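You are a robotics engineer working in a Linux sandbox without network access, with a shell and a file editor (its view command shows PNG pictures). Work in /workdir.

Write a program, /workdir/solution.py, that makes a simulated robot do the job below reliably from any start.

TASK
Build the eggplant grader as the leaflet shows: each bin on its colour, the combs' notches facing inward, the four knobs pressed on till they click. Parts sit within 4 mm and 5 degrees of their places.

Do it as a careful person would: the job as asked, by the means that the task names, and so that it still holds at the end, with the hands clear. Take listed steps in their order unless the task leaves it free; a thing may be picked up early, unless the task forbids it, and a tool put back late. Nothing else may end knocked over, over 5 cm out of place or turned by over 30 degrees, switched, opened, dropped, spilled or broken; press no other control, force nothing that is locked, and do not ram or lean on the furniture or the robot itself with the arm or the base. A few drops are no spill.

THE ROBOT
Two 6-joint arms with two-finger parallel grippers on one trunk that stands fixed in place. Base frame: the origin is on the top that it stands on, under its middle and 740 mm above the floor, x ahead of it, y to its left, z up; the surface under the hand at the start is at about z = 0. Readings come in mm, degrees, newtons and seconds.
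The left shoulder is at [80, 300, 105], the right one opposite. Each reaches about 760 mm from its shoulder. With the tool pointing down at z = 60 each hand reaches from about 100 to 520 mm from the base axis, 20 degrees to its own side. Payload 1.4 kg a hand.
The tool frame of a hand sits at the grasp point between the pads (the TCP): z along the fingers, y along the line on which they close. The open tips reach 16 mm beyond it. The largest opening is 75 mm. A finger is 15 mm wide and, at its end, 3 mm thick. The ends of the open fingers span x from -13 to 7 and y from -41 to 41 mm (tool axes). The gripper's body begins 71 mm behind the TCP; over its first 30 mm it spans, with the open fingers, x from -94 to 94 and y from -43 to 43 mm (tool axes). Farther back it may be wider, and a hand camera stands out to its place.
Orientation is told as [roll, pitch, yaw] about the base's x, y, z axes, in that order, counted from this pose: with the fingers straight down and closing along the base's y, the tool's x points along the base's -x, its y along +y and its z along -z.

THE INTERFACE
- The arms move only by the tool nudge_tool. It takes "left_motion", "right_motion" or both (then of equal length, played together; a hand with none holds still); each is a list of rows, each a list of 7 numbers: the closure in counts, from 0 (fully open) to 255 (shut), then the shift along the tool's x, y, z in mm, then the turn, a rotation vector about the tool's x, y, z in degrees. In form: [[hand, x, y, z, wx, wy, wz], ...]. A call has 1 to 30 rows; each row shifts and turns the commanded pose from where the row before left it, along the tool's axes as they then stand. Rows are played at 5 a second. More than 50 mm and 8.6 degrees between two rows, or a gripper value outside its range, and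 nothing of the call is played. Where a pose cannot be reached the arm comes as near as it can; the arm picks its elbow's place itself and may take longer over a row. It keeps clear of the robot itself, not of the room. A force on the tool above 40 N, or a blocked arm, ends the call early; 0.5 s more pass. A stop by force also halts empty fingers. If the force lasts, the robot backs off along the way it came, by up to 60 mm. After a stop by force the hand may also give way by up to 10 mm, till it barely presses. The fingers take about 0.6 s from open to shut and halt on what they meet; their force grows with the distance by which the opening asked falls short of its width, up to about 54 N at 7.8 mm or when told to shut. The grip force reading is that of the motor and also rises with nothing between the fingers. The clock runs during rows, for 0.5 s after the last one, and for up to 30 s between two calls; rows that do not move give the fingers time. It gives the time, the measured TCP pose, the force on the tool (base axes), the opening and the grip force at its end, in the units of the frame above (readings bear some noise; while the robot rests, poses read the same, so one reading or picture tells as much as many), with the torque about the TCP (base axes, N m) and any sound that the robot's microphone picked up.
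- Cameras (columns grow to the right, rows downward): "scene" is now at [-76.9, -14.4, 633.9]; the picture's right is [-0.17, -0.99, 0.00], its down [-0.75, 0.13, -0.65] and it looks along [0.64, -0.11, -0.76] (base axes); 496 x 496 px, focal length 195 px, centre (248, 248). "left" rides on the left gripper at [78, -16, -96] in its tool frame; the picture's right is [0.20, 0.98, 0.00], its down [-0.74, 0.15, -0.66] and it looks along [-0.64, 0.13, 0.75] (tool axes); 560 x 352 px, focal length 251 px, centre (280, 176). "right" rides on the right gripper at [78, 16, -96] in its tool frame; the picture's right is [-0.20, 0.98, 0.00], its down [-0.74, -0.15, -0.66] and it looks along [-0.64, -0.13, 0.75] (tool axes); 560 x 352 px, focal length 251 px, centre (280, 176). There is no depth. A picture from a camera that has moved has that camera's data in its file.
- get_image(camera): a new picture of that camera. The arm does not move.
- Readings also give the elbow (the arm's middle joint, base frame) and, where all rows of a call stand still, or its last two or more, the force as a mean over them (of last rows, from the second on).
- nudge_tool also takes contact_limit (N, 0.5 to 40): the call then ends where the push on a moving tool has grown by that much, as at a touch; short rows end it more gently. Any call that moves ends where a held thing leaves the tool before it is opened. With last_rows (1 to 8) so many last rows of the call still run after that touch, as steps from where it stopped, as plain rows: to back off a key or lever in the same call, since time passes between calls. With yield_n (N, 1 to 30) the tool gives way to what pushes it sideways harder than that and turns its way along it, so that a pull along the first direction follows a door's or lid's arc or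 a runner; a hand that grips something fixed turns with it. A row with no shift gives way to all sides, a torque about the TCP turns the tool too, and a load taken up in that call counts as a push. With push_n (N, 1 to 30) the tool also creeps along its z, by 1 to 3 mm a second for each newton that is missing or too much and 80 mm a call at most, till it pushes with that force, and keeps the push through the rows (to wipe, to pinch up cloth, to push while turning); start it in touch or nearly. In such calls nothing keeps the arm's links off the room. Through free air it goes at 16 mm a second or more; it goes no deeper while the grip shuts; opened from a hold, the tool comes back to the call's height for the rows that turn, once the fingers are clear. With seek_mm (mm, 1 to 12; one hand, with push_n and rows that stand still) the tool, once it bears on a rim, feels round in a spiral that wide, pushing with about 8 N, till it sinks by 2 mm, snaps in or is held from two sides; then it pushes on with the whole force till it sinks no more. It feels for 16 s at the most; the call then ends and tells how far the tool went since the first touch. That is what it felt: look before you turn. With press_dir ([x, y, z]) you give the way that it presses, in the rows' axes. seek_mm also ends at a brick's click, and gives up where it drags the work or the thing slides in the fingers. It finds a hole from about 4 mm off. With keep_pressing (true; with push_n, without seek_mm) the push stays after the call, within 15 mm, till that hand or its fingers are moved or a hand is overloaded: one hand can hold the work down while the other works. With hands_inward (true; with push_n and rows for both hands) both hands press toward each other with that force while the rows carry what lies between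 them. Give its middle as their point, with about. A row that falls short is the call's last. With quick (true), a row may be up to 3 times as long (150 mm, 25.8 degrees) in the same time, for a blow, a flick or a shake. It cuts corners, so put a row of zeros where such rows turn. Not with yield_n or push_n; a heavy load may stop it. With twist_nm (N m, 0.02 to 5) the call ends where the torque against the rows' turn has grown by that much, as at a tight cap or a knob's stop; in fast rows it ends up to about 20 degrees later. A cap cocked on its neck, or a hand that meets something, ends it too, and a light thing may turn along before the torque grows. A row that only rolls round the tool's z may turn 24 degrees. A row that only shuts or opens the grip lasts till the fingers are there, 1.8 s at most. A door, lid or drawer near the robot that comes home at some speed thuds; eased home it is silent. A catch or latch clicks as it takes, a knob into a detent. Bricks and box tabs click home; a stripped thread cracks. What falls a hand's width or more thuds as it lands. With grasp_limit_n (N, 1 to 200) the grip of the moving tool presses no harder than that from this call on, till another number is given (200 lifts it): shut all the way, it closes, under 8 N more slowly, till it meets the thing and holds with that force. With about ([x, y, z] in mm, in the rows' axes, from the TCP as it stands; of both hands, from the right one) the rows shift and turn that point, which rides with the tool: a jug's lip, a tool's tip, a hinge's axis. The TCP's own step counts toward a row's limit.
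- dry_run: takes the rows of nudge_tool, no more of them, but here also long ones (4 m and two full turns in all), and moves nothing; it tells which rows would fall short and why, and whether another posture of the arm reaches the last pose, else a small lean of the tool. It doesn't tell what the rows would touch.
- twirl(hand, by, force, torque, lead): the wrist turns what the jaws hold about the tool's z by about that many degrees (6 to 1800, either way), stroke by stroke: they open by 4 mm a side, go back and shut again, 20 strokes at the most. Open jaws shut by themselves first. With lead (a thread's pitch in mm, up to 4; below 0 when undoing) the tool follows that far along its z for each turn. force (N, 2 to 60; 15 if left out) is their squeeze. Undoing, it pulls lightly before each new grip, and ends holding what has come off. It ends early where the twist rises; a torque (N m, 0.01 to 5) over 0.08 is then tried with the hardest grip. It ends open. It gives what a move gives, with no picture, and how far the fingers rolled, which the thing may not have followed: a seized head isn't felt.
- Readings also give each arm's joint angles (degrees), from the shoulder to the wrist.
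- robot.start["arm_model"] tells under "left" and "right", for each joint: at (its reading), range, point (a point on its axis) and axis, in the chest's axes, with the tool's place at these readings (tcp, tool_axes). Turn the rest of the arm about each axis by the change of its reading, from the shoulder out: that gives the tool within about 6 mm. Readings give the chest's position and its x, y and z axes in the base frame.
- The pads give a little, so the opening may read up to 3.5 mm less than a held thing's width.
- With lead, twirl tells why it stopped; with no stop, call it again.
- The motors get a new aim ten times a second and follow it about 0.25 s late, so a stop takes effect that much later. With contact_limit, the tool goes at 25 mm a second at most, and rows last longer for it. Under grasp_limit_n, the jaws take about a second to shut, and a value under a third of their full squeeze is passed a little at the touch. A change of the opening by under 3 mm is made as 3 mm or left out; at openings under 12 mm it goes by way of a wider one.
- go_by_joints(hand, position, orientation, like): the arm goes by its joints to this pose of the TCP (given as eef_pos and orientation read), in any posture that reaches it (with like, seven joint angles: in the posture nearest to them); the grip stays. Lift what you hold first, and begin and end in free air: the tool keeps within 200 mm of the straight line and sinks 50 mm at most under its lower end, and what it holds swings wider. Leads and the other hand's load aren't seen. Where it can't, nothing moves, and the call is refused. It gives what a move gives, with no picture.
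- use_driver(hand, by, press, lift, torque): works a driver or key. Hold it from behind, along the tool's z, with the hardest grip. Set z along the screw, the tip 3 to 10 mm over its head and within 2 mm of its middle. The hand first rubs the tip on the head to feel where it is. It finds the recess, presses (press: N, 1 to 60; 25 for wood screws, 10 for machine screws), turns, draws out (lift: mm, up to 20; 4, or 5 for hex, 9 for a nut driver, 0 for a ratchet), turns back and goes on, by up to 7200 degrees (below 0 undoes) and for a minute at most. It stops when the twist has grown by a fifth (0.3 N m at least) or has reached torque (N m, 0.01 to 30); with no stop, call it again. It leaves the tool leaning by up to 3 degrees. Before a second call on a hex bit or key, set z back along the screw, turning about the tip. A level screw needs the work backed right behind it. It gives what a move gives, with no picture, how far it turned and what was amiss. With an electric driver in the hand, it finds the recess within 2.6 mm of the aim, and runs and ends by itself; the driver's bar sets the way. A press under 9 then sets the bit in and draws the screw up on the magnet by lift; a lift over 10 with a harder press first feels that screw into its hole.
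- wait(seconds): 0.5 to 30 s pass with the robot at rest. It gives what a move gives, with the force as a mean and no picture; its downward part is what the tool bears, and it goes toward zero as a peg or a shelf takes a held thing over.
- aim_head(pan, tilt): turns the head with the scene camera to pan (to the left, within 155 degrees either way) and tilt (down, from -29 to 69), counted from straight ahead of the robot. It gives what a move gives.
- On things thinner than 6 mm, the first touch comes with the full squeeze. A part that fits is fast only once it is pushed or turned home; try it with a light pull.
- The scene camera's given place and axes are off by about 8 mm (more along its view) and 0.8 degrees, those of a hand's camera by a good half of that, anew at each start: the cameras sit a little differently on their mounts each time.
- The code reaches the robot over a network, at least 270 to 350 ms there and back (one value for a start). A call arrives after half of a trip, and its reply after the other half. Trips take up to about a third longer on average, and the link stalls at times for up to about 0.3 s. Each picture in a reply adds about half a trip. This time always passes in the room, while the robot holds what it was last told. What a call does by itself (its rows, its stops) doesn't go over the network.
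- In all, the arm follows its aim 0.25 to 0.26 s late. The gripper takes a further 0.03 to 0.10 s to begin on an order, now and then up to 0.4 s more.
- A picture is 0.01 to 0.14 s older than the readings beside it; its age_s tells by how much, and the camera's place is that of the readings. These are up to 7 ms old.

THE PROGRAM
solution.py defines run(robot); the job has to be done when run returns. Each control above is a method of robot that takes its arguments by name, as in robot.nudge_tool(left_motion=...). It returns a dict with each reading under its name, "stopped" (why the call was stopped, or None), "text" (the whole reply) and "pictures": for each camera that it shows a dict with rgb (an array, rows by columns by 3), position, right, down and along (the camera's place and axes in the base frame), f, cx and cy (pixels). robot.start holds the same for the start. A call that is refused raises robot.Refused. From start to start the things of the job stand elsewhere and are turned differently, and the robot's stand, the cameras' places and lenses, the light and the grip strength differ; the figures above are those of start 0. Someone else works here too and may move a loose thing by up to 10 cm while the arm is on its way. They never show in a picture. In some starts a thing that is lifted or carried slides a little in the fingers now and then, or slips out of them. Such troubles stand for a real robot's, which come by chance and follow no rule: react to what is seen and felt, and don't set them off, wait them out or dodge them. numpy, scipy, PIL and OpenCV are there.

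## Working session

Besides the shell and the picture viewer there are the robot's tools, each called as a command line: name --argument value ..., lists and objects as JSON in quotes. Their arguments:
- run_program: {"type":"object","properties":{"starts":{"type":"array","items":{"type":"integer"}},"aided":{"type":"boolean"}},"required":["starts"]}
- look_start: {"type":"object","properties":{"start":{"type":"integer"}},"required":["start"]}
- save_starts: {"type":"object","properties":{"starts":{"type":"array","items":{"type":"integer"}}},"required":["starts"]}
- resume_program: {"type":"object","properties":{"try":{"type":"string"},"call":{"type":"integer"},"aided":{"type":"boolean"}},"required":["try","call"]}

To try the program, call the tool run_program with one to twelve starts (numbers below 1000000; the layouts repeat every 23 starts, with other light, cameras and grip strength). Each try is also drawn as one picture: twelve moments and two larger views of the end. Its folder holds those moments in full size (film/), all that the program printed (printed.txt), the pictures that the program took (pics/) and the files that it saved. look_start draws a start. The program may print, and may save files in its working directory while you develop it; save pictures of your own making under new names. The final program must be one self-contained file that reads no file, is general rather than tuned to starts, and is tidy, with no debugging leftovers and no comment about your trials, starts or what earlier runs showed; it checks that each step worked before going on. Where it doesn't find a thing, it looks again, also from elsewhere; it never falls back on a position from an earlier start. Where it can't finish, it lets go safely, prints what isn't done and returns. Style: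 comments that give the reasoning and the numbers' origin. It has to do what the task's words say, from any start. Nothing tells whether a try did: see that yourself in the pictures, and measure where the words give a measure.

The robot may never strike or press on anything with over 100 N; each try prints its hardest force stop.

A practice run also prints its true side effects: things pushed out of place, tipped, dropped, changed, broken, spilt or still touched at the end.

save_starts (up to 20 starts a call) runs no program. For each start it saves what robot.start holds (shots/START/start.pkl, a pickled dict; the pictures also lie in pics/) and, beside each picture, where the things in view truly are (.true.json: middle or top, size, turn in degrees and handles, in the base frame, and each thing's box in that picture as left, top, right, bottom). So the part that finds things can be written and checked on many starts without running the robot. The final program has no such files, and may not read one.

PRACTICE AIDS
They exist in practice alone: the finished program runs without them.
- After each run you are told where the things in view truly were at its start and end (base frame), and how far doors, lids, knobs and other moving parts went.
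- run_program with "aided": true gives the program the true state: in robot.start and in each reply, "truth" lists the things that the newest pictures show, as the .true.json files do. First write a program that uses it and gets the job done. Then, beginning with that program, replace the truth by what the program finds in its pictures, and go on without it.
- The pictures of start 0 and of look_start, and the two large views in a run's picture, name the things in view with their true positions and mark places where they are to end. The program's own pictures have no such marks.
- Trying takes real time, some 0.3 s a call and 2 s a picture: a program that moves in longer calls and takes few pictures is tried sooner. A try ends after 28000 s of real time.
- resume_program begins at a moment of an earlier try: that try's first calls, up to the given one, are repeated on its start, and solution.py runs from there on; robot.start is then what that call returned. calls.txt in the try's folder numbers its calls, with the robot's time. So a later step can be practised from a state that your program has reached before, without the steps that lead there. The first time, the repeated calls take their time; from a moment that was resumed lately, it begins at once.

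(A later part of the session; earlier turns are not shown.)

View /workdir/v/c.png

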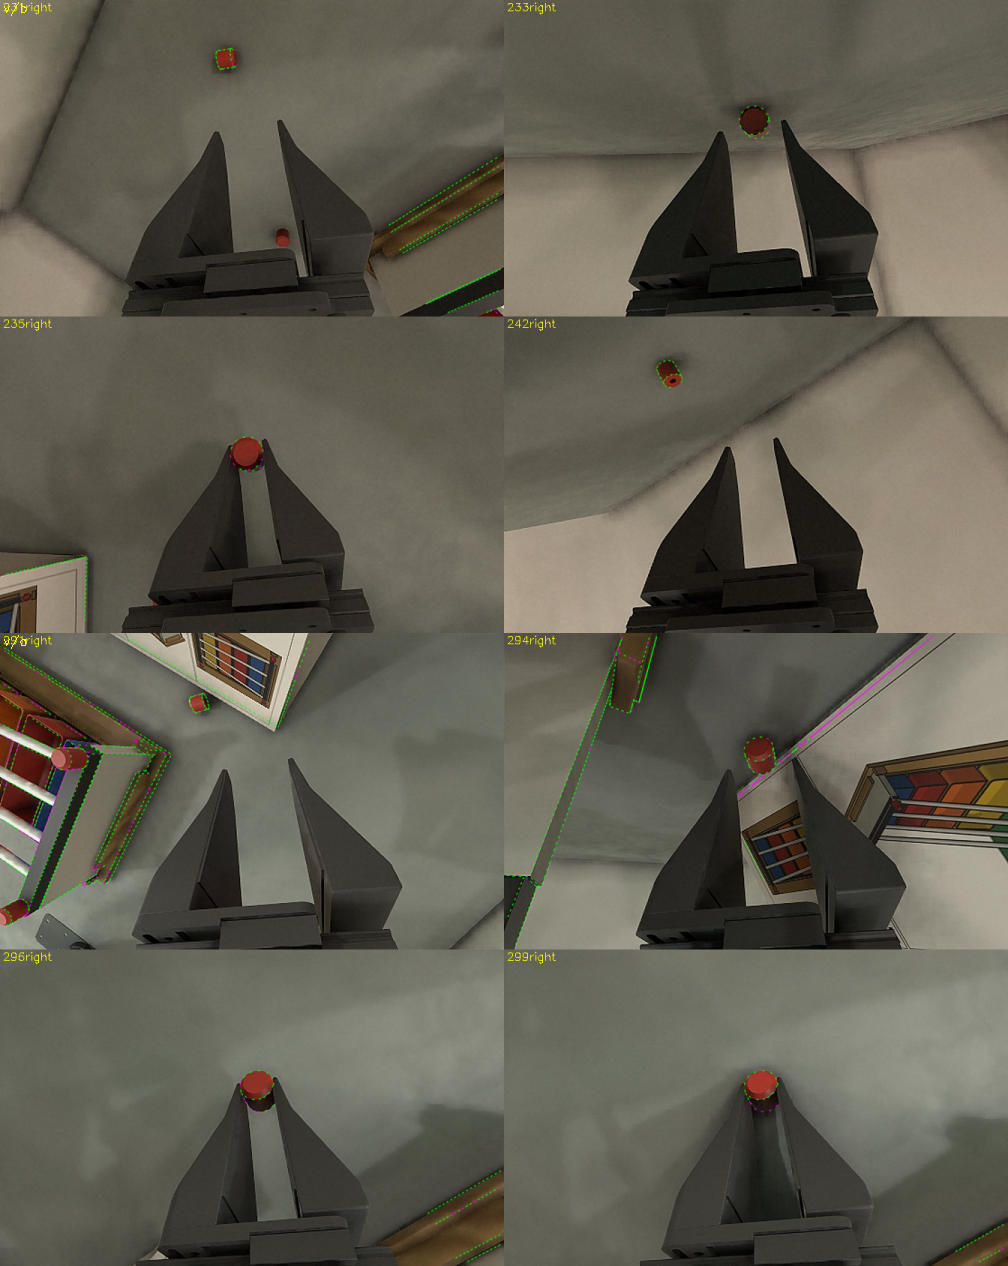

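```bash
cd /workdir && wc -l dev/p*.py && ls dev && df -h . | tail -1
```

```text
   193 dev/p10_kin.py
   175 dev/p20_shapes.py
   249 dev/p25_parts.py
   338 dev/p30_vision.py
   192 dev/p40_belief.py
   244 dev/p50_arm.py
   318 dev/p60_world.py
   101 dev/p62_fallen.py
   201 dev/p65_grips.py
   279 dev/p70_plan.py
   209 dev/p80_survey.py
   267 dev/p85_fitter.py
   168 dev/p90_job.py
  2934 total
A3.pkl
debug.py
dims.py
draw.py
drops27.pkl
ed.py
guard.pkl
load.py
p10_kin.py
p20_shapes.py
p25_parts.py
p30_vision.py
p40_belief.py
p50_arm.py
p60_world.py
p62_fallen.py
p65_grips.py
p70_plan.py
p80_survey.py
p85_fitter.py
p90_job.py
rec.txt
replay.py
see.py
sim.py
t_base.py
t_base2.py
t_col.py
t_conf.py
t_dith.py
t_drops.py
t_dv.py
t_err.py
t_err2.py
t_err3.py
t_err4.py
t_evo.py
t_find.py
t_find2.py
t_fine.py
t_finger.py
t_grip.py
t_guard.py
t_guard2.py
t_guard3.py
t_hold.py
t_judge.py
t_judge2.py
t_k.py
t_kin0.py
t_kin1.py
t_knob.py
t_lay.py
t_lead.py
t_lead2.py
t_lead3.py
t_leaf.py
t_leaf2.py
t_loc.py
t_moved.py
t_parts.py
t_parts2.py
t_parts3.py
t_parts4.py
t_parts5.py
t_plan.py
t_rack.py
t_rect.py
t_rep.py
t_rib.py
t_rodprof.py
t_room.py
t_route.py
t_show.py
t_sim.py
t_stiff.py
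t_touch.py
t_track.py
x_all.py
x_arm.py
x_base.py
x_cal.py
x_dither.py
x_drop.py
x_fine.py
x_guard.py
x_land.py
x_prep.py
x_press.py
x_stress.py
x_survey.py
/dev/vda        252G   31G   52G  38% /
```

```bash
cd /workdir && cat dev/p85_fitter.py dev/p90_job.py
```

```text
# ---------------------------------------------------------------------------
# Picking a part up and putting it into its seat
# ---------------------------------------------------------------------------

class Fitter:
    def __init__(self, world, planner, scout):
        self.world, self.planner, self.scout = world, planner, scout

    def install(self, part, seat):
        """Bring a part to its seat, or else a step nearer to it."""
        move = None
        try:
            for thing in [taker.root() for taker in seat.takers()[:1]] + [part]:
                if thing.missed:
                    self.scout.find_again(thing)
            move = self.planner.move(part, seat)
            if not move:
                part.forget()                      # it may not even be what it was taken for
                raise Mishap(f"no way to take the {part.name} to its place")
            if self.pick(part, move):
                self.put(part, move.arm, move.seat)
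        except Mishap:
            part.failures.append(move)
            raise

    def inspect(self, seats, votes=None):
        """Look the seats over till the pictures agree, and empty those whose part is not in place.

        votes: what earlier pictures told of each.  Where a click was heard, that tells it better than any.
        """
        def undecided(seat):
            return abs(sum(votes[seat])) < (2 if -1 in votes[seat] else 1)

        votes = {seat: (votes or {}).get(seat, []) for seat in seats if not seat.clicks}
        self.world.at_work = [seat.parent.root() for seat in seats[:1]]
        for seat in list(votes) * 3:
            eye = undecided(seat) and self.scout.look_at(apply(seat.pose(), seat.part.shape.hull()).mean(0), seat.part)
            for other in filter(undecided, votes) if eye else ():
                votes[other].append(self.world.verdict(eye, other.part, other))
        for seat in votes:
            if sum(votes[seat]) < 0:
                print(f"the {seat.part.name} is not in its place")
                seat.part.forget()
                seat.part = None
            else:
                seat.part.missed = False

    def free_hands(self):
        """Put down on the table what a hand still holds, or note that it is gone."""
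        for arm in self.world.arms:
            part = arm.held
            if part and arm.gripping():
                arm.lift = part.grips.weight
                arm.go(self.planner.way_out(arm, arm.pose(), 25), step=5, free=False)
                spot = self.planner.put_down_spot(arm)
                if not spot:
                    raise Mishap(f"no room to put the {part.name} down")
                self.put(part, arm, spot)
                part.forget()                      # it may not be the way up that it is believed to be
            elif part:
                part.forget()
                arm.held, arm.lift = None, 0.0
                arm.open_to(part.grips.wide)
                arm.go(self.planner.way_out(arm, arm.pose(), 25), free=False)

    def lower_and_let_go(self, arm):
        """The last resort for a held part: straight down till it touches something."""
        part = arm.held
        height = apply(part.pose(), part.shape.hull())[:, 2].min()
        arm.go(raised(arm.pose(), -height), step=5, free=False, contact_limit=6)
        arm.held, arm.lift = None, 0.0
        arm.open_to(part.grips.wide)
        arm.go(backed(arm.pose()), step=6, free=False)

    def pick(self, part, move):
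        """Take a part and lift it.  False if it turned out to lie elsewhere."""
        world, scout, arm, grips = self.world, self.scout, move.arm, part.grips
        world.at_work = [part]
        scout.rest(world.other(arm))
        arm.open_to(grips.wide)
        planned = part.pose()
        scout.travel(arm, arm.solve(backed(planned @ move.grasp)))
        for back in (22, 8):
            world.look(arm)
            shift, angle = gap(part.pose(), planned)
            if part.missed or shift > 12 or angle > 6 and part.period > 1:
                return False
            there = arm.go(backed(part.pose() @ move.grasp, back), step=6)
            if not there:
                break
        if not there or arm.settle(part.pose() @ move.grasp, 1.0) > 4:
            arm.go(backed(arm.pose()), step=6, free=False)
            raise Mishap(f"the hand does not get to the {part.name}")
        arm.open_to(0)
        if not max(grips.width - 5, 0.8) < arm.width < grips.width + 2:
            arm.open_to(grips.wide)
            part.forget()
            arm.go(backed(arm.pose()), step=6)
            raise Mishap(f"the fingers missed the {part.name}")
        self._take_hold(arm, part, move)
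        arm.lift = grips.weight
        arm.go(self.planner.way_out(arm, arm.pose(), 30), step=6, free=False)
        world.look(arm)
        return True

    def _take_hold(self, arm, part, move):
        """Believe that the part goes with the hand, squared up between the pads."""
        part.attach(arm, inv(move.alike))
        arm.held, arm.held_width, grasp, part.fallen = part, arm.width, move.alike @ move.grasp, False
        part.loosen([0.5, 3, 0.5, 2, 0.7, 2])

        def off(x):
            T = part.relative(x) @ grasp
            return np.r_[apply(T, PINCH * UP)[1] / 0.3, T[[0, 2], 1] / np.radians(0.7)]

        self.world.belief.require(off, part.block)

    def _tool_for(self, part, seat, miss):
        return seat.missed_by(miss) @ inv(part.relative())

    def _post_watcher(self, arm, part, seat):
        """Bring the other hand's camera to where it best shows what the arm's own cannot."""
        watcher, planner = self.world.other(arm), self.planner
        now, sunk = arm.joints(), seat.stages()[0].sunk
        home = self._tool_for(part, seat, 0 * sunk)
        busy = [arm.balls()]
        for T in (home, backed(home)):
            with arm.imagined_at(np.where(np.isnan(arm.solve(T)), now, arm.solve(T))):
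                busy.append(arm.balls())
        ends = apply(seat.pose(), seat.points()) + (seat.depth if len(seat.ends) == 1 else 0) * UP
        size = np.ptp(ends, axis=0).max()
        watcher.open_to(15)
        with arm.imagined_at(arm.solve(self._tool_for(part, seat, sunk + 3 * UP))):
            views = planner.best_views(watcher, [ends.mean(0), ends[0], ends[-1]], (135 + 0.2 * size, 260 + 0.4 * size),
                                       part, seat.ends, arm, others=np.concatenate(busy))
        if not self.scout.visit(watcher, views):
            return []
        # The end that shows better goes in first.
        blur = planner.blur(watcher, part, seat.ends)[:, 0, 0]
        seat.ends = [seat.ends[k] for k in np.argsort(blur)]
        return [watcher]

    def put(self, part, arm, seat):
        world = self.world
        world.at_work = [part] + seat.takers()
        clicks = world.clicks
        for _ in range(3):
            eyes = self._approach(part, arm, seat)
            if self._insert(part, arm, seat, eyes[0]) and self._seat(part, arm, seat):
                break
            arm.go(self.planner.way_out(arm, arm.pose(), seat.depth + 15), step=5, free=False)
            part.loosen(2 * SLIP)
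        else:
            raise Mishap(f"the {part.name} does not go into its place")
        if seat.clicks and world.clicks == clicks:
            self._press(part, arm, seat)
        self._let_go(part, arm, seat)
        for eye in eyes[::-1]:
            world.look(eye)
        votes = [world.verdict(eye, part, seat) for eye in eyes if seat.parent and not seat.clicks]
        arm.go(self.planner.way_out(arm, arm.pose(), 0), free=False)
        seat.part = part
        if seat.parent:
            self.inspect([seat], {seat: votes})

    def _approach(self, part, arm, seat):
        """Bring the part close over its seat.  Gives the cameras that watch it, the better one first."""
        world = self.world
        above = self._tool_for(part, seat, seat.stages()[0].hover[:1] * [0, 0, 1])
        self.scout.travel(arm, arm.solve(self.planner.way_out(arm, above, 16)))
        world.look(arm)
        eyes = ([] if seat.roomy else self._post_watcher(arm, part, seat)) + [arm]
        for eye in eyes[:-1]:
            world.look(eye)
        arm.go(self._tool_for(part, seat, seat.stages()[0].hover + 6 * UP), step=5)
        for eye in eyes[::-1]:
            world.look(eye)
        return eyes

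    def _insert(self, part, arm, seat, eye):
        """Get each end of the part into its opening; false if that fails.

        The wrist is too soft to slide a part about on a rim, so one that lands there is lifted and aimed anew.
        """
        stages = seat.stages()
        hunts = [Hunt(stage.window) for stage in stages]
        end = 0
        for _ in range(9):
            stage, aside = stages[end], np.zeros((len(seat.ends), 3))
            aside[end:, :2] = hunts[end].aim()
            if end and seat.slide:
                arm.go(self._tool_for(part, seat, stage.hover + aside), step=2.5, free=False)
            else:
                self._hover(part, arm, seat, end, stage.hover + aside, eye)
            # The arm gives about 1 mm to the newton, so these few millimetres press only lightly.
            arm.go(self._tool_for(part, seat, stage.sunk + aside), step=2.5, free=False)
            self._touched(part, seat)
            self.world.look(eye)
            if part.missed:
                return False
            done = seat.ends_in(part.pose())
            if done == len(seat.ends):
                return True
            done = min(done, len(stages) - 1)
            if done == end:
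                hunts[end].failed((seat.miss(part.pose()) - stage.hover)[end, :2])
            end = done
        return False

    def _hover(self, part, arm, seat, end, miss, eye):
        """Hold one end right over its opening.  Friction stops the joints a little differently each time."""
        looked = False
        for count in range(14):
            off = (seat.miss(part.pose()) - miss)[end]
            if max(np.hypot(*off[:2] / seat.window), abs(off[2]) / 3) > 0.4 + 0.03 * count:
                arm.go(self._tool_for(part, seat, miss), step=4)
                looked = False
            elif looked or not seat.parent:
                return
            else:
                self.world.look(eye)
                looked = True

    def _touched(self, part, seat):
        part.loosen(PIVOT)
        for taker in seat.takers():
            taker.loosen(taker.give)

    def _seat(self, part, arm, seat):
        """Lower the part all the way, in the middle of its play.  False if the hand stays too high for that.

        An end on a rim would keep the part's middle up by half the depth, however it turns in the fingers.
        """
        arm.go(self._tool_for(part, seat, np.zeros((1, 3))), step=3, free=False)
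        if np.abs(seat.miss(part.pose())).max() > 1.5:
            arm.go(self._tool_for(part, seat, 2.5 * UP[None]), step=3)
        arm.lift = 0.0
        arm.go(self._tool_for(part, seat, np.zeros((1, 3))), step=3, free=False)
        if seat.miss(part.pose())[:, 2].mean() < max(0.38 * seat.depth, 3.8):
            return True
        arm.lift = part.grips.weight
        return False

    def _press(self, part, arm, seat):
        """Press ever harder till it clicks.  Friction takes a sixth, so the last step stays under the stop at 40 N."""
        clicks, home = self.world.clicks, self._tool_for(part, seat, np.zeros((1, 3)))
        for force in (16, 22, 28, 34, 39, 43):
            arm.lift = -force
            if not arm.go(home, free=False) or self.world.clicks > clicks:
                break
        arm.lift = 0.0
        arm.go(home, free=False)
        if self.world.clicks == clicks:
            raise Mishap(f"the {part.name} does not click")

    def _let_go(self, part, arm, seat):
        arm.held = None
        arm.open_to(part.grips.loose)
        self._touched(part, seat)
        part.attach(seat.parent)
        part.loosen(spread(1.0, 1.5, 2.0, 0.5))          # it settles as the fingers open
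        part.rests_at(seat.relative(), seat.window[0])
        if seat.falls:
            part.forget()
        arm.go(backed(arm.pose(), 30), step=6)


# ---------------------------------------------------------------------------
# The job
# ---------------------------------------------------------------------------

class Job:
    def __init__(self, robot):
        self.world = world = World(robot)
        self.planner = Planner(world)
        self.scout = Scout(world, self.planner)
        self.fitter = Fitter(world, self.planner, self.scout)

        # Big things come first: what is found is masked in the search for the rest.
        self.leaflet = world.add(Thing, "leaflet", leaflet_shape(), grain=6, period=360)
        self.base = world.add(Thing, "base", base_shape(), grain=6, period=360)
        self.base.give = spread(0.6, 0, 0, 0.2)
        grips = bin_grips(bin_shape("red"))
        self.bins = [world.add(Part, f"{colour} bin", bin_shape(colour), grips, colour, grain=5) for colour in CELLS]
        holder = world.add(Thing, "comb holder", holder_shape(), period=360)
        self.combs = []
        for colour, T in (("green", flat(-27, 0, 0, HOLDER_FLOOR)), ("white", flat(27, 0, 180, HOLDER_FLOOR))):
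            shape = comb_shape(colour)
            self.combs.append(world.add(Part, f"{colour} comb", shape, comb_grips(shape, colour), colour))
            self.combs[-1].put(holder, T, [0.8, 2, 0.2, 0.2, 0.3, 0.4])
            self.combs[-1].give = np.array([0.4, 0.4, 0.05, 0.05, 1.2, 0.2])       # it rocks in its slot
        rack = world.add(Thing, "rod rest", rack_shape(), grain=3, period=360)
        grips = rod_grips(rod_shape())
        self.rods = [world.add(Part, "rod", rod_shape(), grips, grain=3) for _ in RACK_SLOTS]
        for rod, x in zip(self.rods, RACK_SLOTS):
            rod.put(rack, pose((x, 0, RACK_HEIGHT)), [0.4, 1, 0.2, 0.1, 0.1, 0.2])
        grips = keeper_grips(keeper_shape())       # shadows look like a keeper bar, so it needs more proof
        self.keepers = [world.add(Part, "keeper bar", keeper_shape(), grips, topples=True, grain=3.5, proof=0.76)
                        for _ in range(2)]
        grips = knob_grips(knob_shape())
        self.knobs = [world.add(Part, "knob", knob_shape(), grips, topples=True, grain=2.5, period=1) for _ in range(4)]
        self.seats = set()                         # those of the steps begun so far

    def prepare(self):
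        world, scout = self.world, self.scout
        for arm in world.arms:             # straight up and back from the table
            arm.run_through([REST])
        scout.overview(0.65)
        for thing in (self.leaflet, self.base):
            if not thing.found():
                raise Mishap(f"the {thing.name} is not to be seen")
            thing.confirmed = True
        for arm in world.arms:
            scout.tune(arm, self.base)
        world.look(world.head)
        scout.survey()

    @contextmanager
    def imagined_built(self):
        """For as long as this lasts, believe that all but the knobs is in its place."""
        saved, seated = self.world.save(), []
        for seat in self.bin_seats() + self.comb_seats() + self.rod_seats() + self.keeper_seats():
            seated.append(next(part for part in seat.parts if part not in seated))
            seated[-1].put(seat.parent, seat.relative(), np.zeros(6))
        try:
            yield
        finally:
            self.world.restore(saved)

    def bring_forward(self, knob):
        """Put a knob aside while that is easy, if the grader would wall it in later."""
        planner, seats = self.planner, self.knob_seats()

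        def handy(T, enough):
            return enough(move and move.cost < 4 for move in (planner.direct(knob, T, seat) for seat in seats))

        spots = sorted(planner.free_spots(knob, 150), key=partial(planner.ease, knob, knob.pose()))
        with self.imagined_built():
            spot = not handy(knob.pose(), any) and next((spot for spot in spots if handy(spot.pose(), all)), None)
        if spot:
            self.fill([spot])

    def build(self):
        """The leaflet's steps.  The bins are looked over again before the rods shut them in."""
        for knob in self.knobs:
            self.bring_forward(knob)
        bins = self.bin_seats()
        for seats in (bins, bins + self.comb_seats(), self.rod_seats(), self.keeper_seats(), self.knob_seats()):
            self.seats.update(seats)
            for _ in range(3):
                self.fill(seats)
                self.fitter.inspect(seats)
                if all(seat.part for seat in seats):
                    break
            else:
                self.fill(seats)

    def fill(self, seats):
        """Fill the empty seats, and deal with whatever goes wrong on the way."""
        for _ in range(12 + 3 * len(seats)):
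            if all(seat.part for seat in seats):
                return
            try:
                self.fitter.free_hands()
                for thing in self.world.things:
                    if thing.anchor is None:
                        self.scout.find_again(thing)
                self.fitter.install(*self.next_step(seats))
            except Mishap as mishap:
                print(f"{mishap}; trying anew")
        if not all(seat.part for seat in seats):
            raise Mishap("too many tries have failed")

    def next_step(self, seats):
        """The first empty seat and its part; but of parts that are all alike, a fallen one or else the easiest."""
        empty = [seat for seat in seats if not seat.part]
        empty = [seat for seat in empty if seat.parts == empty[0].parts]
        parts = [part for part in empty[0].parts if part not in [seat.part for seat in seats]]
        ease = np.array([[self.planner.ease(part, part.pose(), seat) for seat in empty] for part in parts]).clip(0, 20)
        rows, columns = linear_sum_assignment(ease)
        delay = np.array([12 * len(part.failures) - 40 * (part.fallen and None not in part.failures) for part in parts])
        k = (ease[rows, columns] + delay[rows]).argmin()
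        return parts[rows[k]], empty[columns[k]]

    def leave(self):
        """End with the hands empty and drawn in, whatever has gone before."""
        for _ in range(3):
            with suppress(Mishap):
                self.fitter.free_hands()
        for arm in self.world.arms:
            with suppress(Mishap):
                if arm.held:
                    self.fitter.lower_and_let_go(arm)
                self.scout.rest(arm)

    def left_over(self):
        seated = [seat.part for seat in self.seats]
        return [part.name for part in self.world.things if isinstance(part, Part) and part not in seated]

    def bin_seats(self):
        """From the far end on: each is held by the wall that faces the cells still empty."""
        base = self.base
        store = np.mean([part.pose()[:3, 3] for part in self.bins], 0)
        ends = [((0, y, 0), base) for y in (-BIN_FOOT[1], BIN_FOOT[1])]
        return [Seat([part], base, flat(CELLS[part.colour], 0, 0, BOARD), RIB_HEIGHT, ends, (2.5, 2.5), lift=BIN_HEIGHT + 15)
                for part in self.bins[::1 if apply(inv(base.pose()), store)[0] > 0 else -1]]

    def comb_seats(self):
        ends = [((0, y, 0), self.base) for y in (-90, 90)]
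        return [Seat([part], self.base, flat(side * SLOT, 0, 90 + 90 * side, BOARD), RAIL_TOP - BOARD, ends, (1.0, 3.0), 2.5)
                for part, side in zip(self.combs, (-1, 1))]

    def rod_seats(self):
        return [RodSeat(self.rods, self.base, self.combs, number) for number in range(4)]

    def keeper_seats(self):
        return [Seat(self.keepers, comb, pose(COMB_TOP[comb.colour] * UP), PIN_LENGTH, [((0, y, 0), comb) for y in (-PIN, PIN)])
                for comb in self.combs]

    def knob_seats(self):
        return [Seat(self.knobs, comb, pose((0, y, COMB_TOP[comb.colour] + KEEPER_HEIGHT)), PIN_LENGTH - KEEPER_HEIGHT,
                     [((0, 0, 0), comb)], clicks=True) for comb in self.combs for y in (-PIN, PIN)]


def run(robot):
    job = Job(robot)
    try:
        job.prepare()
        job.build()
    except Mishap as mishap:
        print(f"giving up: {mishap}")
    job.leave()
    print("not built in: " + ", ".join(job.left_over()) if job.left_over() else "the grader is built")
```

```bash
cd /workdir && cat dev/p62_fallen.py dev/p65_grips.py
```

```text
# ---------------------------------------------------------------------------
# Finding a part that has fallen: it may lie any way up, and on other things
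# ---------------------------------------------------------------------------

def ridges(shape):
    """Points on the edges of a shape's convex body, with the normals of the two faces and a weight."""
    hull = ConvexHull(np.concatenate([c for c, paint in zip(shape.corners, shape.paints) if paint == shape.paints[0]]))
    normals, rows = hull.equations[:, :3], []
    for face, others in enumerate(hull.neighbors):
        for other in others[(others > face) & (normals[others] @ normals[face] < 0.999)]:
            a, b = hull.points[np.intersect1d(hull.simplices[face], hull.simplices[other])]
            length = np.linalg.norm(b - a)
            count = int(length / 20) + 1
            rows += [np.r_[p, normals[face], normals[other], length ** 0.6 / count]
                     for p in np.linspace(a, b, 2 * count + 1)[1::2]]
    rows = np.array(rows, np.float32)
    return rows[:, :3], rows[:, 3:6], rows[:, 6:9], rows[:, 9]


class Glimpse:
    """A picture that is kept to rate poses of a part by, with all that hides the part in it or looks like it."""

    def __init__(self, world, eye, shape):
        picture = self.picture = eye.picture
        self.camera, self.holes, self.ridges = eye.camera(), np.array(shape.holes, float), ridges(shape)
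        rays = picture.rays(np.mgrid[:picture.height:2, :picture.width:2][::-1].transpose(1, 2, 0))
        depth, paint, _, owner = cast(world.bodies(eye), rays.reshape(-1, 3))
        depth = np.minimum(depth, 999)
        depth[behind_balls(rays.reshape(-1, 3) * depth[:, None], world.blinds(eye))] = 0
        depth[(owner >= 0) & (TONE[paint] == TONE[shape.paints[0]])] = 0
        depth = cv2.erode(depth.reshape(rays.shape[:2]).astype(np.float32), np.ones((2, 2), np.uint8))
        depth = depth.repeat(2, 0).repeat(2, 1)[:picture.height, :picture.width]
        values = picture.standing_out(PAINTS[TONE[shape.paints[0]]]).astype(np.float32)
        self.maps = np.dstack([cv2.GaussianBlur(values, (0, 0), 1.5), np.log(picture.rgb.mean(2) + 8), depth])

    def _read(self, points):
        """The maps' values at points (n, 3) in the camera's axes; NaN where these are hidden."""
        pixels = np.resize(self.picture.project(points).astype(np.float32), (len(points) // 1000 + 1, 1000, 2))
        values = cv2.remap(self.maps, pixels, None, cv2.INTER_LINEAR).reshape(-1, 3)[:len(points)]
        return np.where(values[:, 2:] > np.maximum(points[:, 2:] - 4, 30), values[:, :2], np.nan)

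    def score(self, poses, margin):
        """For poses (n, 4, 4): how well the part's paint shows margin mm inside its outline, and not so far outside."""
        points, first, second, weights = self.ridges
        T = (inv(self.camera) @ poses).astype(np.float32)
        eyes = -np.einsum("ni,nij->nj", T[:, :3, 3], T[:, :3, :3])
        a, b = (eyes @ normals.T - (points * normals).sum(1) for normals in (first, second))
        n, k = np.nonzero(a * b < 0)       # of an edge's two faces, the camera sees one
        out = unit(np.abs(b[n, k, None]) * first[k] + np.abs(a[n, k, None]) * second[k])
        at, out = (np.einsum("nij,nj->ni", T[n, :3, :3], v) for v in (points[k], margin * out))
        on, beside = (self._read(T[n, :3, 3] + at + side * out)[:, 0] for side in (-1, 1))
        contrast = np.nan_to_num(np.clip(on - beside, -0.3, 1), nan=UNSEEN_MARK)
        score = np.bincount(n, weights[k] * contrast, len(T)) / np.maximum(np.bincount(n, weights[k], len(T)), 1e-6)
        # A hole that faces the camera is darker than all around it; only that tells which way up the part is.
        for mouth in self.holes:
            spots = placed(T, mouth + np.r_[[np.zeros(3)], ring((0, 0, 0), 5.8, 6)])
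            light = self._read(spots.reshape(-1, 3))[:, 1].reshape(len(T), -1)
            facing = ramp(unit(eyes - mouth)[:, 2] * (1 if mouth[2] else -1), 0.25, 0.6)
            score += 0.2 * facing * np.nan_to_num(ramp(np.sort(light[:, 1:])[:, 1] - light[:, 0], 0, 0.3) - 0.4)
        return score


def lying(shape, faces, centres, random):
    """Random poses of a shape with its middle over these points: on one of its faces or leaning, yawed by up to 90."""
    count = len(centres)
    tilts = random.normal(size=(count, 3)) * [1, 1, 0] * random.exponential(0.06, (count, 1))
    R = Rotation.from_rotvec(tilts).as_matrix() @ turns(2, random.uniform(-90, 90, count)) @ random.choice(faces, count)
    poses = np.tile(np.eye(4), (count, 1, 1))
    poses[:, :3, :3] = R
    poses[:, :2, 3] = centres[:, :2] - (R @ shape.middle())[:, :2]
    poses[:, 2, 3] = random.exponential(15, count) * random.integers(0, 2, count) - (R[:, 2] @ shape.hull().T).min(1)
    return poses


def best_pose(glimpses, shape, faces, poses, random):
    """The pose that the glimpses bear out best, and its score.

    The poses given are improved by random steps, ever finer ones for ever fewer of the best.
    """
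    def rate(T, margin):
        # Other things being equal, it lies flat and on the table.
        tilt = np.degrees(np.arccos(np.clip((T[:, 2, :3] @ faces[:, 2].T).max(1), -1, 1)))
        height = np.abs(placed(T, shape.hull())[..., 2].min(1))
        return np.mean([g.score(T, margin) for g in glimpses], 0) - 0.02 * np.sqrt(tilt) - 0.01 * np.sqrt(height)

    scores, middle, half = rate(poses, 3.5), shape.middle(), (shape.high - shape.low) / 2
    levers = np.hypot(np.roll(half, 1), np.roll(half, 2))
    for keep, size, steps in ((2000, 8, 5), (800, 6, 10), (300, 4, 20), (150, 2.5, 30), (40, 1.2, 40)):
        poses, margin = poses[np.argsort(-scores)[:keep]], min(1 + size / 2, 3.5)
        scores = rate(poses, margin)
        for _ in range(steps):
            moves = size * random.standard_t(3, (len(poses), 6)) * random.integers(0, 2, (len(poses), 6))
            step = np.tile(np.eye(4), (len(poses), 1, 1))
            step[:, :3, :3] = Rotation.from_rotvec(moves[:, 3:] / levers).as_matrix()
            step[:, :3, 3] = middle + moves[:, :3] - step[:, :3, :3] @ middle
            tried = poses @ step
            rated = rate(tried, margin)
            poses[rated > scores], scores = tried[rated > scores], np.maximum(rated, scores)
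    return poses[scores.argmax()], scores.max()


# ---------------------------------------------------------------------------
# How the parts may be held, and where they belong
# ---------------------------------------------------------------------------

BACK_OFF = 45.0              # a hand comes and goes this far along its fingers
LEANS = np.arange(-52.5, 53, 7.5)
HALF_TURN = flat(0, 0, 180)


def backed(T, distance=BACK_OFF):
    return T @ pose((0, 0, -distance))


def raised(T, height):
    return T + height * (pose(UP) - np.eye(4))


class Grips:
    """The tool poses, in a part's axes, at which it can be pinched, each with a cost."""

    def __init__(self, shape, pinches, width, wide, weight, alike=(np.eye(4), HALF_TURN)):
        """pinches: (point, direction of closing, that of the fingers, cost); wide: the opening to come with;
        weight: in N, as the arm feels it; alike: the turns that leave the part looking the same."""
        self.width, self.wide, self.weight, self.alike = width, wide, weight, np.array(alike)
        self.loose = max(width + 8, 13.0)         # smaller openings are reached by way of a wider one
        poses, costs = [], []
        for point, across, along, cost in pinches:
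            for y in (across, -across):
                for lean in LEANS:
                    z = rot(y, lean) @ along
                    poses.append(pose(point - PINCH * z, np.c_[np.cross(y, z), y, z]))
                    costs.append(cost + (lean / 45) ** 2)
        poses, room = np.array(poses), np.inf
        for hand in HANDS:
            balls = hand_balls(hand, wide)
            for back in (0, 15, 30):
                far = shape.distance(placed(backed(poses, back), balls), balls[:, 3] + 12)
                room = np.minimum(room, (far - 1.15 * balls[:, 3]).min(1))
        self.poses = poses[room > 2.5]
        self.costs = (costs + ramp(room, 6, 2.5))[room > 2.5]
        corners = shape.hull()
        edges = [dotted([a, b], 10) for a in corners for b in corners if (b > a).sum() == 1 and (b >= a).all()]
        self.outline = np.unique(np.concatenate(edges), axis=0)


def from_above(point, R, cost):
    """A pinch whose fingers close along R's x and point against its z."""
    return np.array(point, float), R[:, 0], -R[:, 2], cost


def bin_grips(shape):
    """By a wall, which slopes by 2 degrees: the gap between two bins is too narrow for a finger."""
    pinches = []
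    for k in (-1, 1):
        pinches += [from_above((k * 26.35, y, 30), rot("y", 2 * k), abs(y) / 40) for y in (-30, -15, 0, 15, 30)]
        pinches += [from_above((x, k * 73.8, 30), rot("x", -2.4 * k) @ rot("z", 90), 2.0) for x in (-10, 0, 10)]
    return Grips(shape, pinches, 3.0, 24.0, 0.5)


def comb_grips(shape, colour):
    """Below the pockets; the farther from the middle, the more its weight twists it in the fingers."""
    pinches = [from_above((0, y, COMB_TOP[colour] - 21), np.eye(3), (y / 28) ** 2) for y in range(-50, 51, 10)]
    return Grips(shape, pinches, 16.0, 34.0, COMB_TOP[colour] / 44, [np.eye(4)])


def rod_grips(shape):
    """Near the middle; with the very tips only if it lies on the table or close to another."""
    pinches = [from_above(rot("y", roll) @ (0, y, z), rot("y", roll), (y / 25) ** 2 + (roll / 45) ** 2 + z)
               for y in range(-60, 61, 15) for z, step in ((0, 10), (3.5, 40), (5, 20)) for roll in range(-40, 41, step)]
    return Grips(shape, pinches, 2 * ROD_RADIUS, 22.0, 0.6,
                 [pose(R=rot("z", end) @ rot("y", roll)) for end in (0, 180) for roll in range(-80, 81, 10)])


def keeper_grips(shape):
    pinches = [from_above((0, y, z), np.eye(3), (y / 40) ** 2 + (z - 8.5) / 4)
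               for y in range(-60, 61, 15) for z in (8.5, 10, 11.5)]
    pinches += [from_above((5, y, KEEPER_HEIGHT / 2), rot("y", 90), 3 + (y / 40) ** 2) for y in range(-60, 61, 30)]      # toppled
    return Grips(shape, pinches, 16.0, 34.0, 0.4)


def knob_grips(shape):
    pinches = [from_above(z * UP, rot("z", yaw), (z - 9) / 4) for yaw in range(0, 180, 15) for z in (9, 10.5, 12)]
    pinches += [from_above((x, 0, 9), rot("y", 90) @ rot("z", 90), 3 + x / 2) for x in (1.5, 3)]      # toppled
    return Grips(shape, pinches, 2 * KNOB_RADIUS, 36.0, 0.0, [flat(0, 0, yaw) for yaw in range(0, 360, 15)])


# The part's ends (across, along, up; from their places) before and after one of them goes in,
# and how far off (across, along) that end may be for it.
Stage = namedtuple("Stage", "hover sunk window")


class Seat:
    """Where a part belongs: a pose in its parent's axes."""

    TOLERANCE, TILT = 3.3, 3.5   # the task's 4 mm and 5 degrees, less what the pictures may be off

    def __init__(self, parts, parent, T, depth, ends, window=(1.0, 1.0), slide=0.0, lift=None, clicks=False):
        """parts: those that may go here; depth: how far a part sinks after it can first touch;
        ends: [(point of the part, what takes it)]; slide: how far short of its stop the first end may go in;
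        lift: height at which it is in the open; clicks: whether it has to be pressed home."""
        self.parts, self.part = parts, None
        self.falls = False           # whether a part is let go before it rests
        self.parent, self.T, self.depth, self.ends, self.clicks = parent, T, depth, ends, clicks
        self.window, self.slide, self.lift = np.array(window), slide, lift or depth + 20
        self.roomy = min(window) > 2 and not slide

    def points(self):
        return np.array([point for point, _ in self.ends], float)

    def takers(self):
        return list(dict.fromkeys(taker for _, taker in self.ends if taker))

    def relative(self):
        return self.T

    def pose(self):
        return self.parent.pose() @ self.relative() if self.parent else self.relative()

    def _axes(self):
        """Level axes: across, along (from the first end to the last) and up."""
        along = unit(self.pose()[:3, 1] * [1, 1, 0]) * (-1 if self.ends[0][0][1] > 0 else 1)
        return np.c_[np.cross(along, UP), along, UP]

    def miss(self, T):
        """How far from their places the ends are with the part at T."""
        return (apply(T, self.points()) - apply(self.pose(), self.points())) @ self._axes()

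    def missed_by(self, miss):
        """The part's pose at which its ends are that far from their places."""
        T = self.pose()
        ends = apply(T, self.points())
        to = ends + miss @ self._axes().T
        R = turn(np.degrees(np.cross(unit(ends[-1] - ends[0]), unit(to[-1] - to[0])))) @ T[:3, :3]
        return pose(to[0] - R @ self.points()[0], R)

    def stages(self):
        """A long part goes in one end first, so that only one thing at a time has to be hit.

        Where it can, that end enters short of its stop and then slides up against it, which frees
        the other end lengthwise; the sides then guide it down like the blades of scissors.
        """
        def at(slide, heights, lowest):
            return np.array([(0, slide, max(self.depth + height, lowest)) for height in heights[:len(self.ends)]])

        if self.roomy:
            return [Stage(at(0, (2, 2), 0.5), at(0, (-5, -5), 0.5), self.window)]
        first = Stage(at(self.slide, (2, 11), 0.5), at(self.slide, (-6, 3), -0.5), self.window)
        if self.slide:
            beyond = -0.8 * self.slide             # the soft wrist makes a newton or less of this
            return [first, Stage(at(beyond, (-6.5, 3), 0.5), at(beyond, (-11, -9), -0.5), self.window)]
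        return [first, Stage(at(0, (-7, 2), 0.5), at(0, (-12, -6), -0.5), self.window)][:len(self.ends)]

    def holds(self, T):
        """Whether a part at T is in it: on a rim it would be higher by the whole depth, or tilted."""
        miss = min((self.miss(T @ turned) for turned in (np.eye(4), HALF_TURN)), key=np.linalg.norm)
        return (np.hypot(*miss[:, :2].T).max() < self.TOLERANCE and np.abs(miss[:, 2]).max() < max(0.6 * self.depth, 3.0)
                and T[:3, 2] @ self.pose()[:3, 2] > np.cos(np.radians(self.TILT)))

    def ends_in(self, T):
        """How many of the ends, from the first on, have gone in with the part at T."""
        return int(np.cumprod(self.miss(T)[:, 2] < max(self.depth - 2.4, 3.0)).sum())


class RodSeat(Seat):
    """Between a pocket of the tall comb and the one across from it, wherever the combs stand."""

    TOLERANCE, TILT = 6.5, 180   # half a pocket: once in, a rod has less play than pictures of it have scatter

    def __init__(self, rods, base, combs, number):
        # A rod is round, so it finds its pocket from some millimetres off.
        ends = [((0, -ROD_HALF, 0), combs[0]), ((0, ROD_HALF, 0), combs[1])]
        super().__init__(rods, base, None, POCKET_DEPTH, ends, (3.0, 4.0), 4.5)
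        self.pockets = [(comb, (POCKET_BACK, k * POCKETS[comb.colour][number], COMB_TOP[comb.colour] - POCKET_DEPTH + ROD_RADIUS))
                        for comb, k in zip(combs, (1, -1))]

    def relative(self):
        a, b = (apply(comb.relative(), pocket) for comb, pocket in self.pockets)
        along = unit(b - a)
        across = unit(np.cross(along, UP))
        return pose((a + b) / 2, np.c_[across, along, np.cross(across, along)])


class Hunt:
    """Where an opening may truly be, given the spots at which a part has failed to go in."""

    SPOTS = np.mgrid[-3:3.1:0.25, -3:3.1:0.25].reshape(2, -1).T

    def __init__(self, window):
        self.window = window
        self.odds = (1 + (self.SPOTS ** 2).sum(1)) ** -2.5      # pictures place it within a millimetre, mostly

    def _hits(self, landings):
        return np.exp(-0.7 * cdist(landings / self.window, self.SPOTS / self.window) ** 3)

    def aim(self):
        return self.SPOTS[(self._hits(self.SPOTS) @ self.odds).argmax()]

    def failed(self, landing):
        self.odds = self.odds * (1 - 0.9 * self._hits(landing[None])[0])
```

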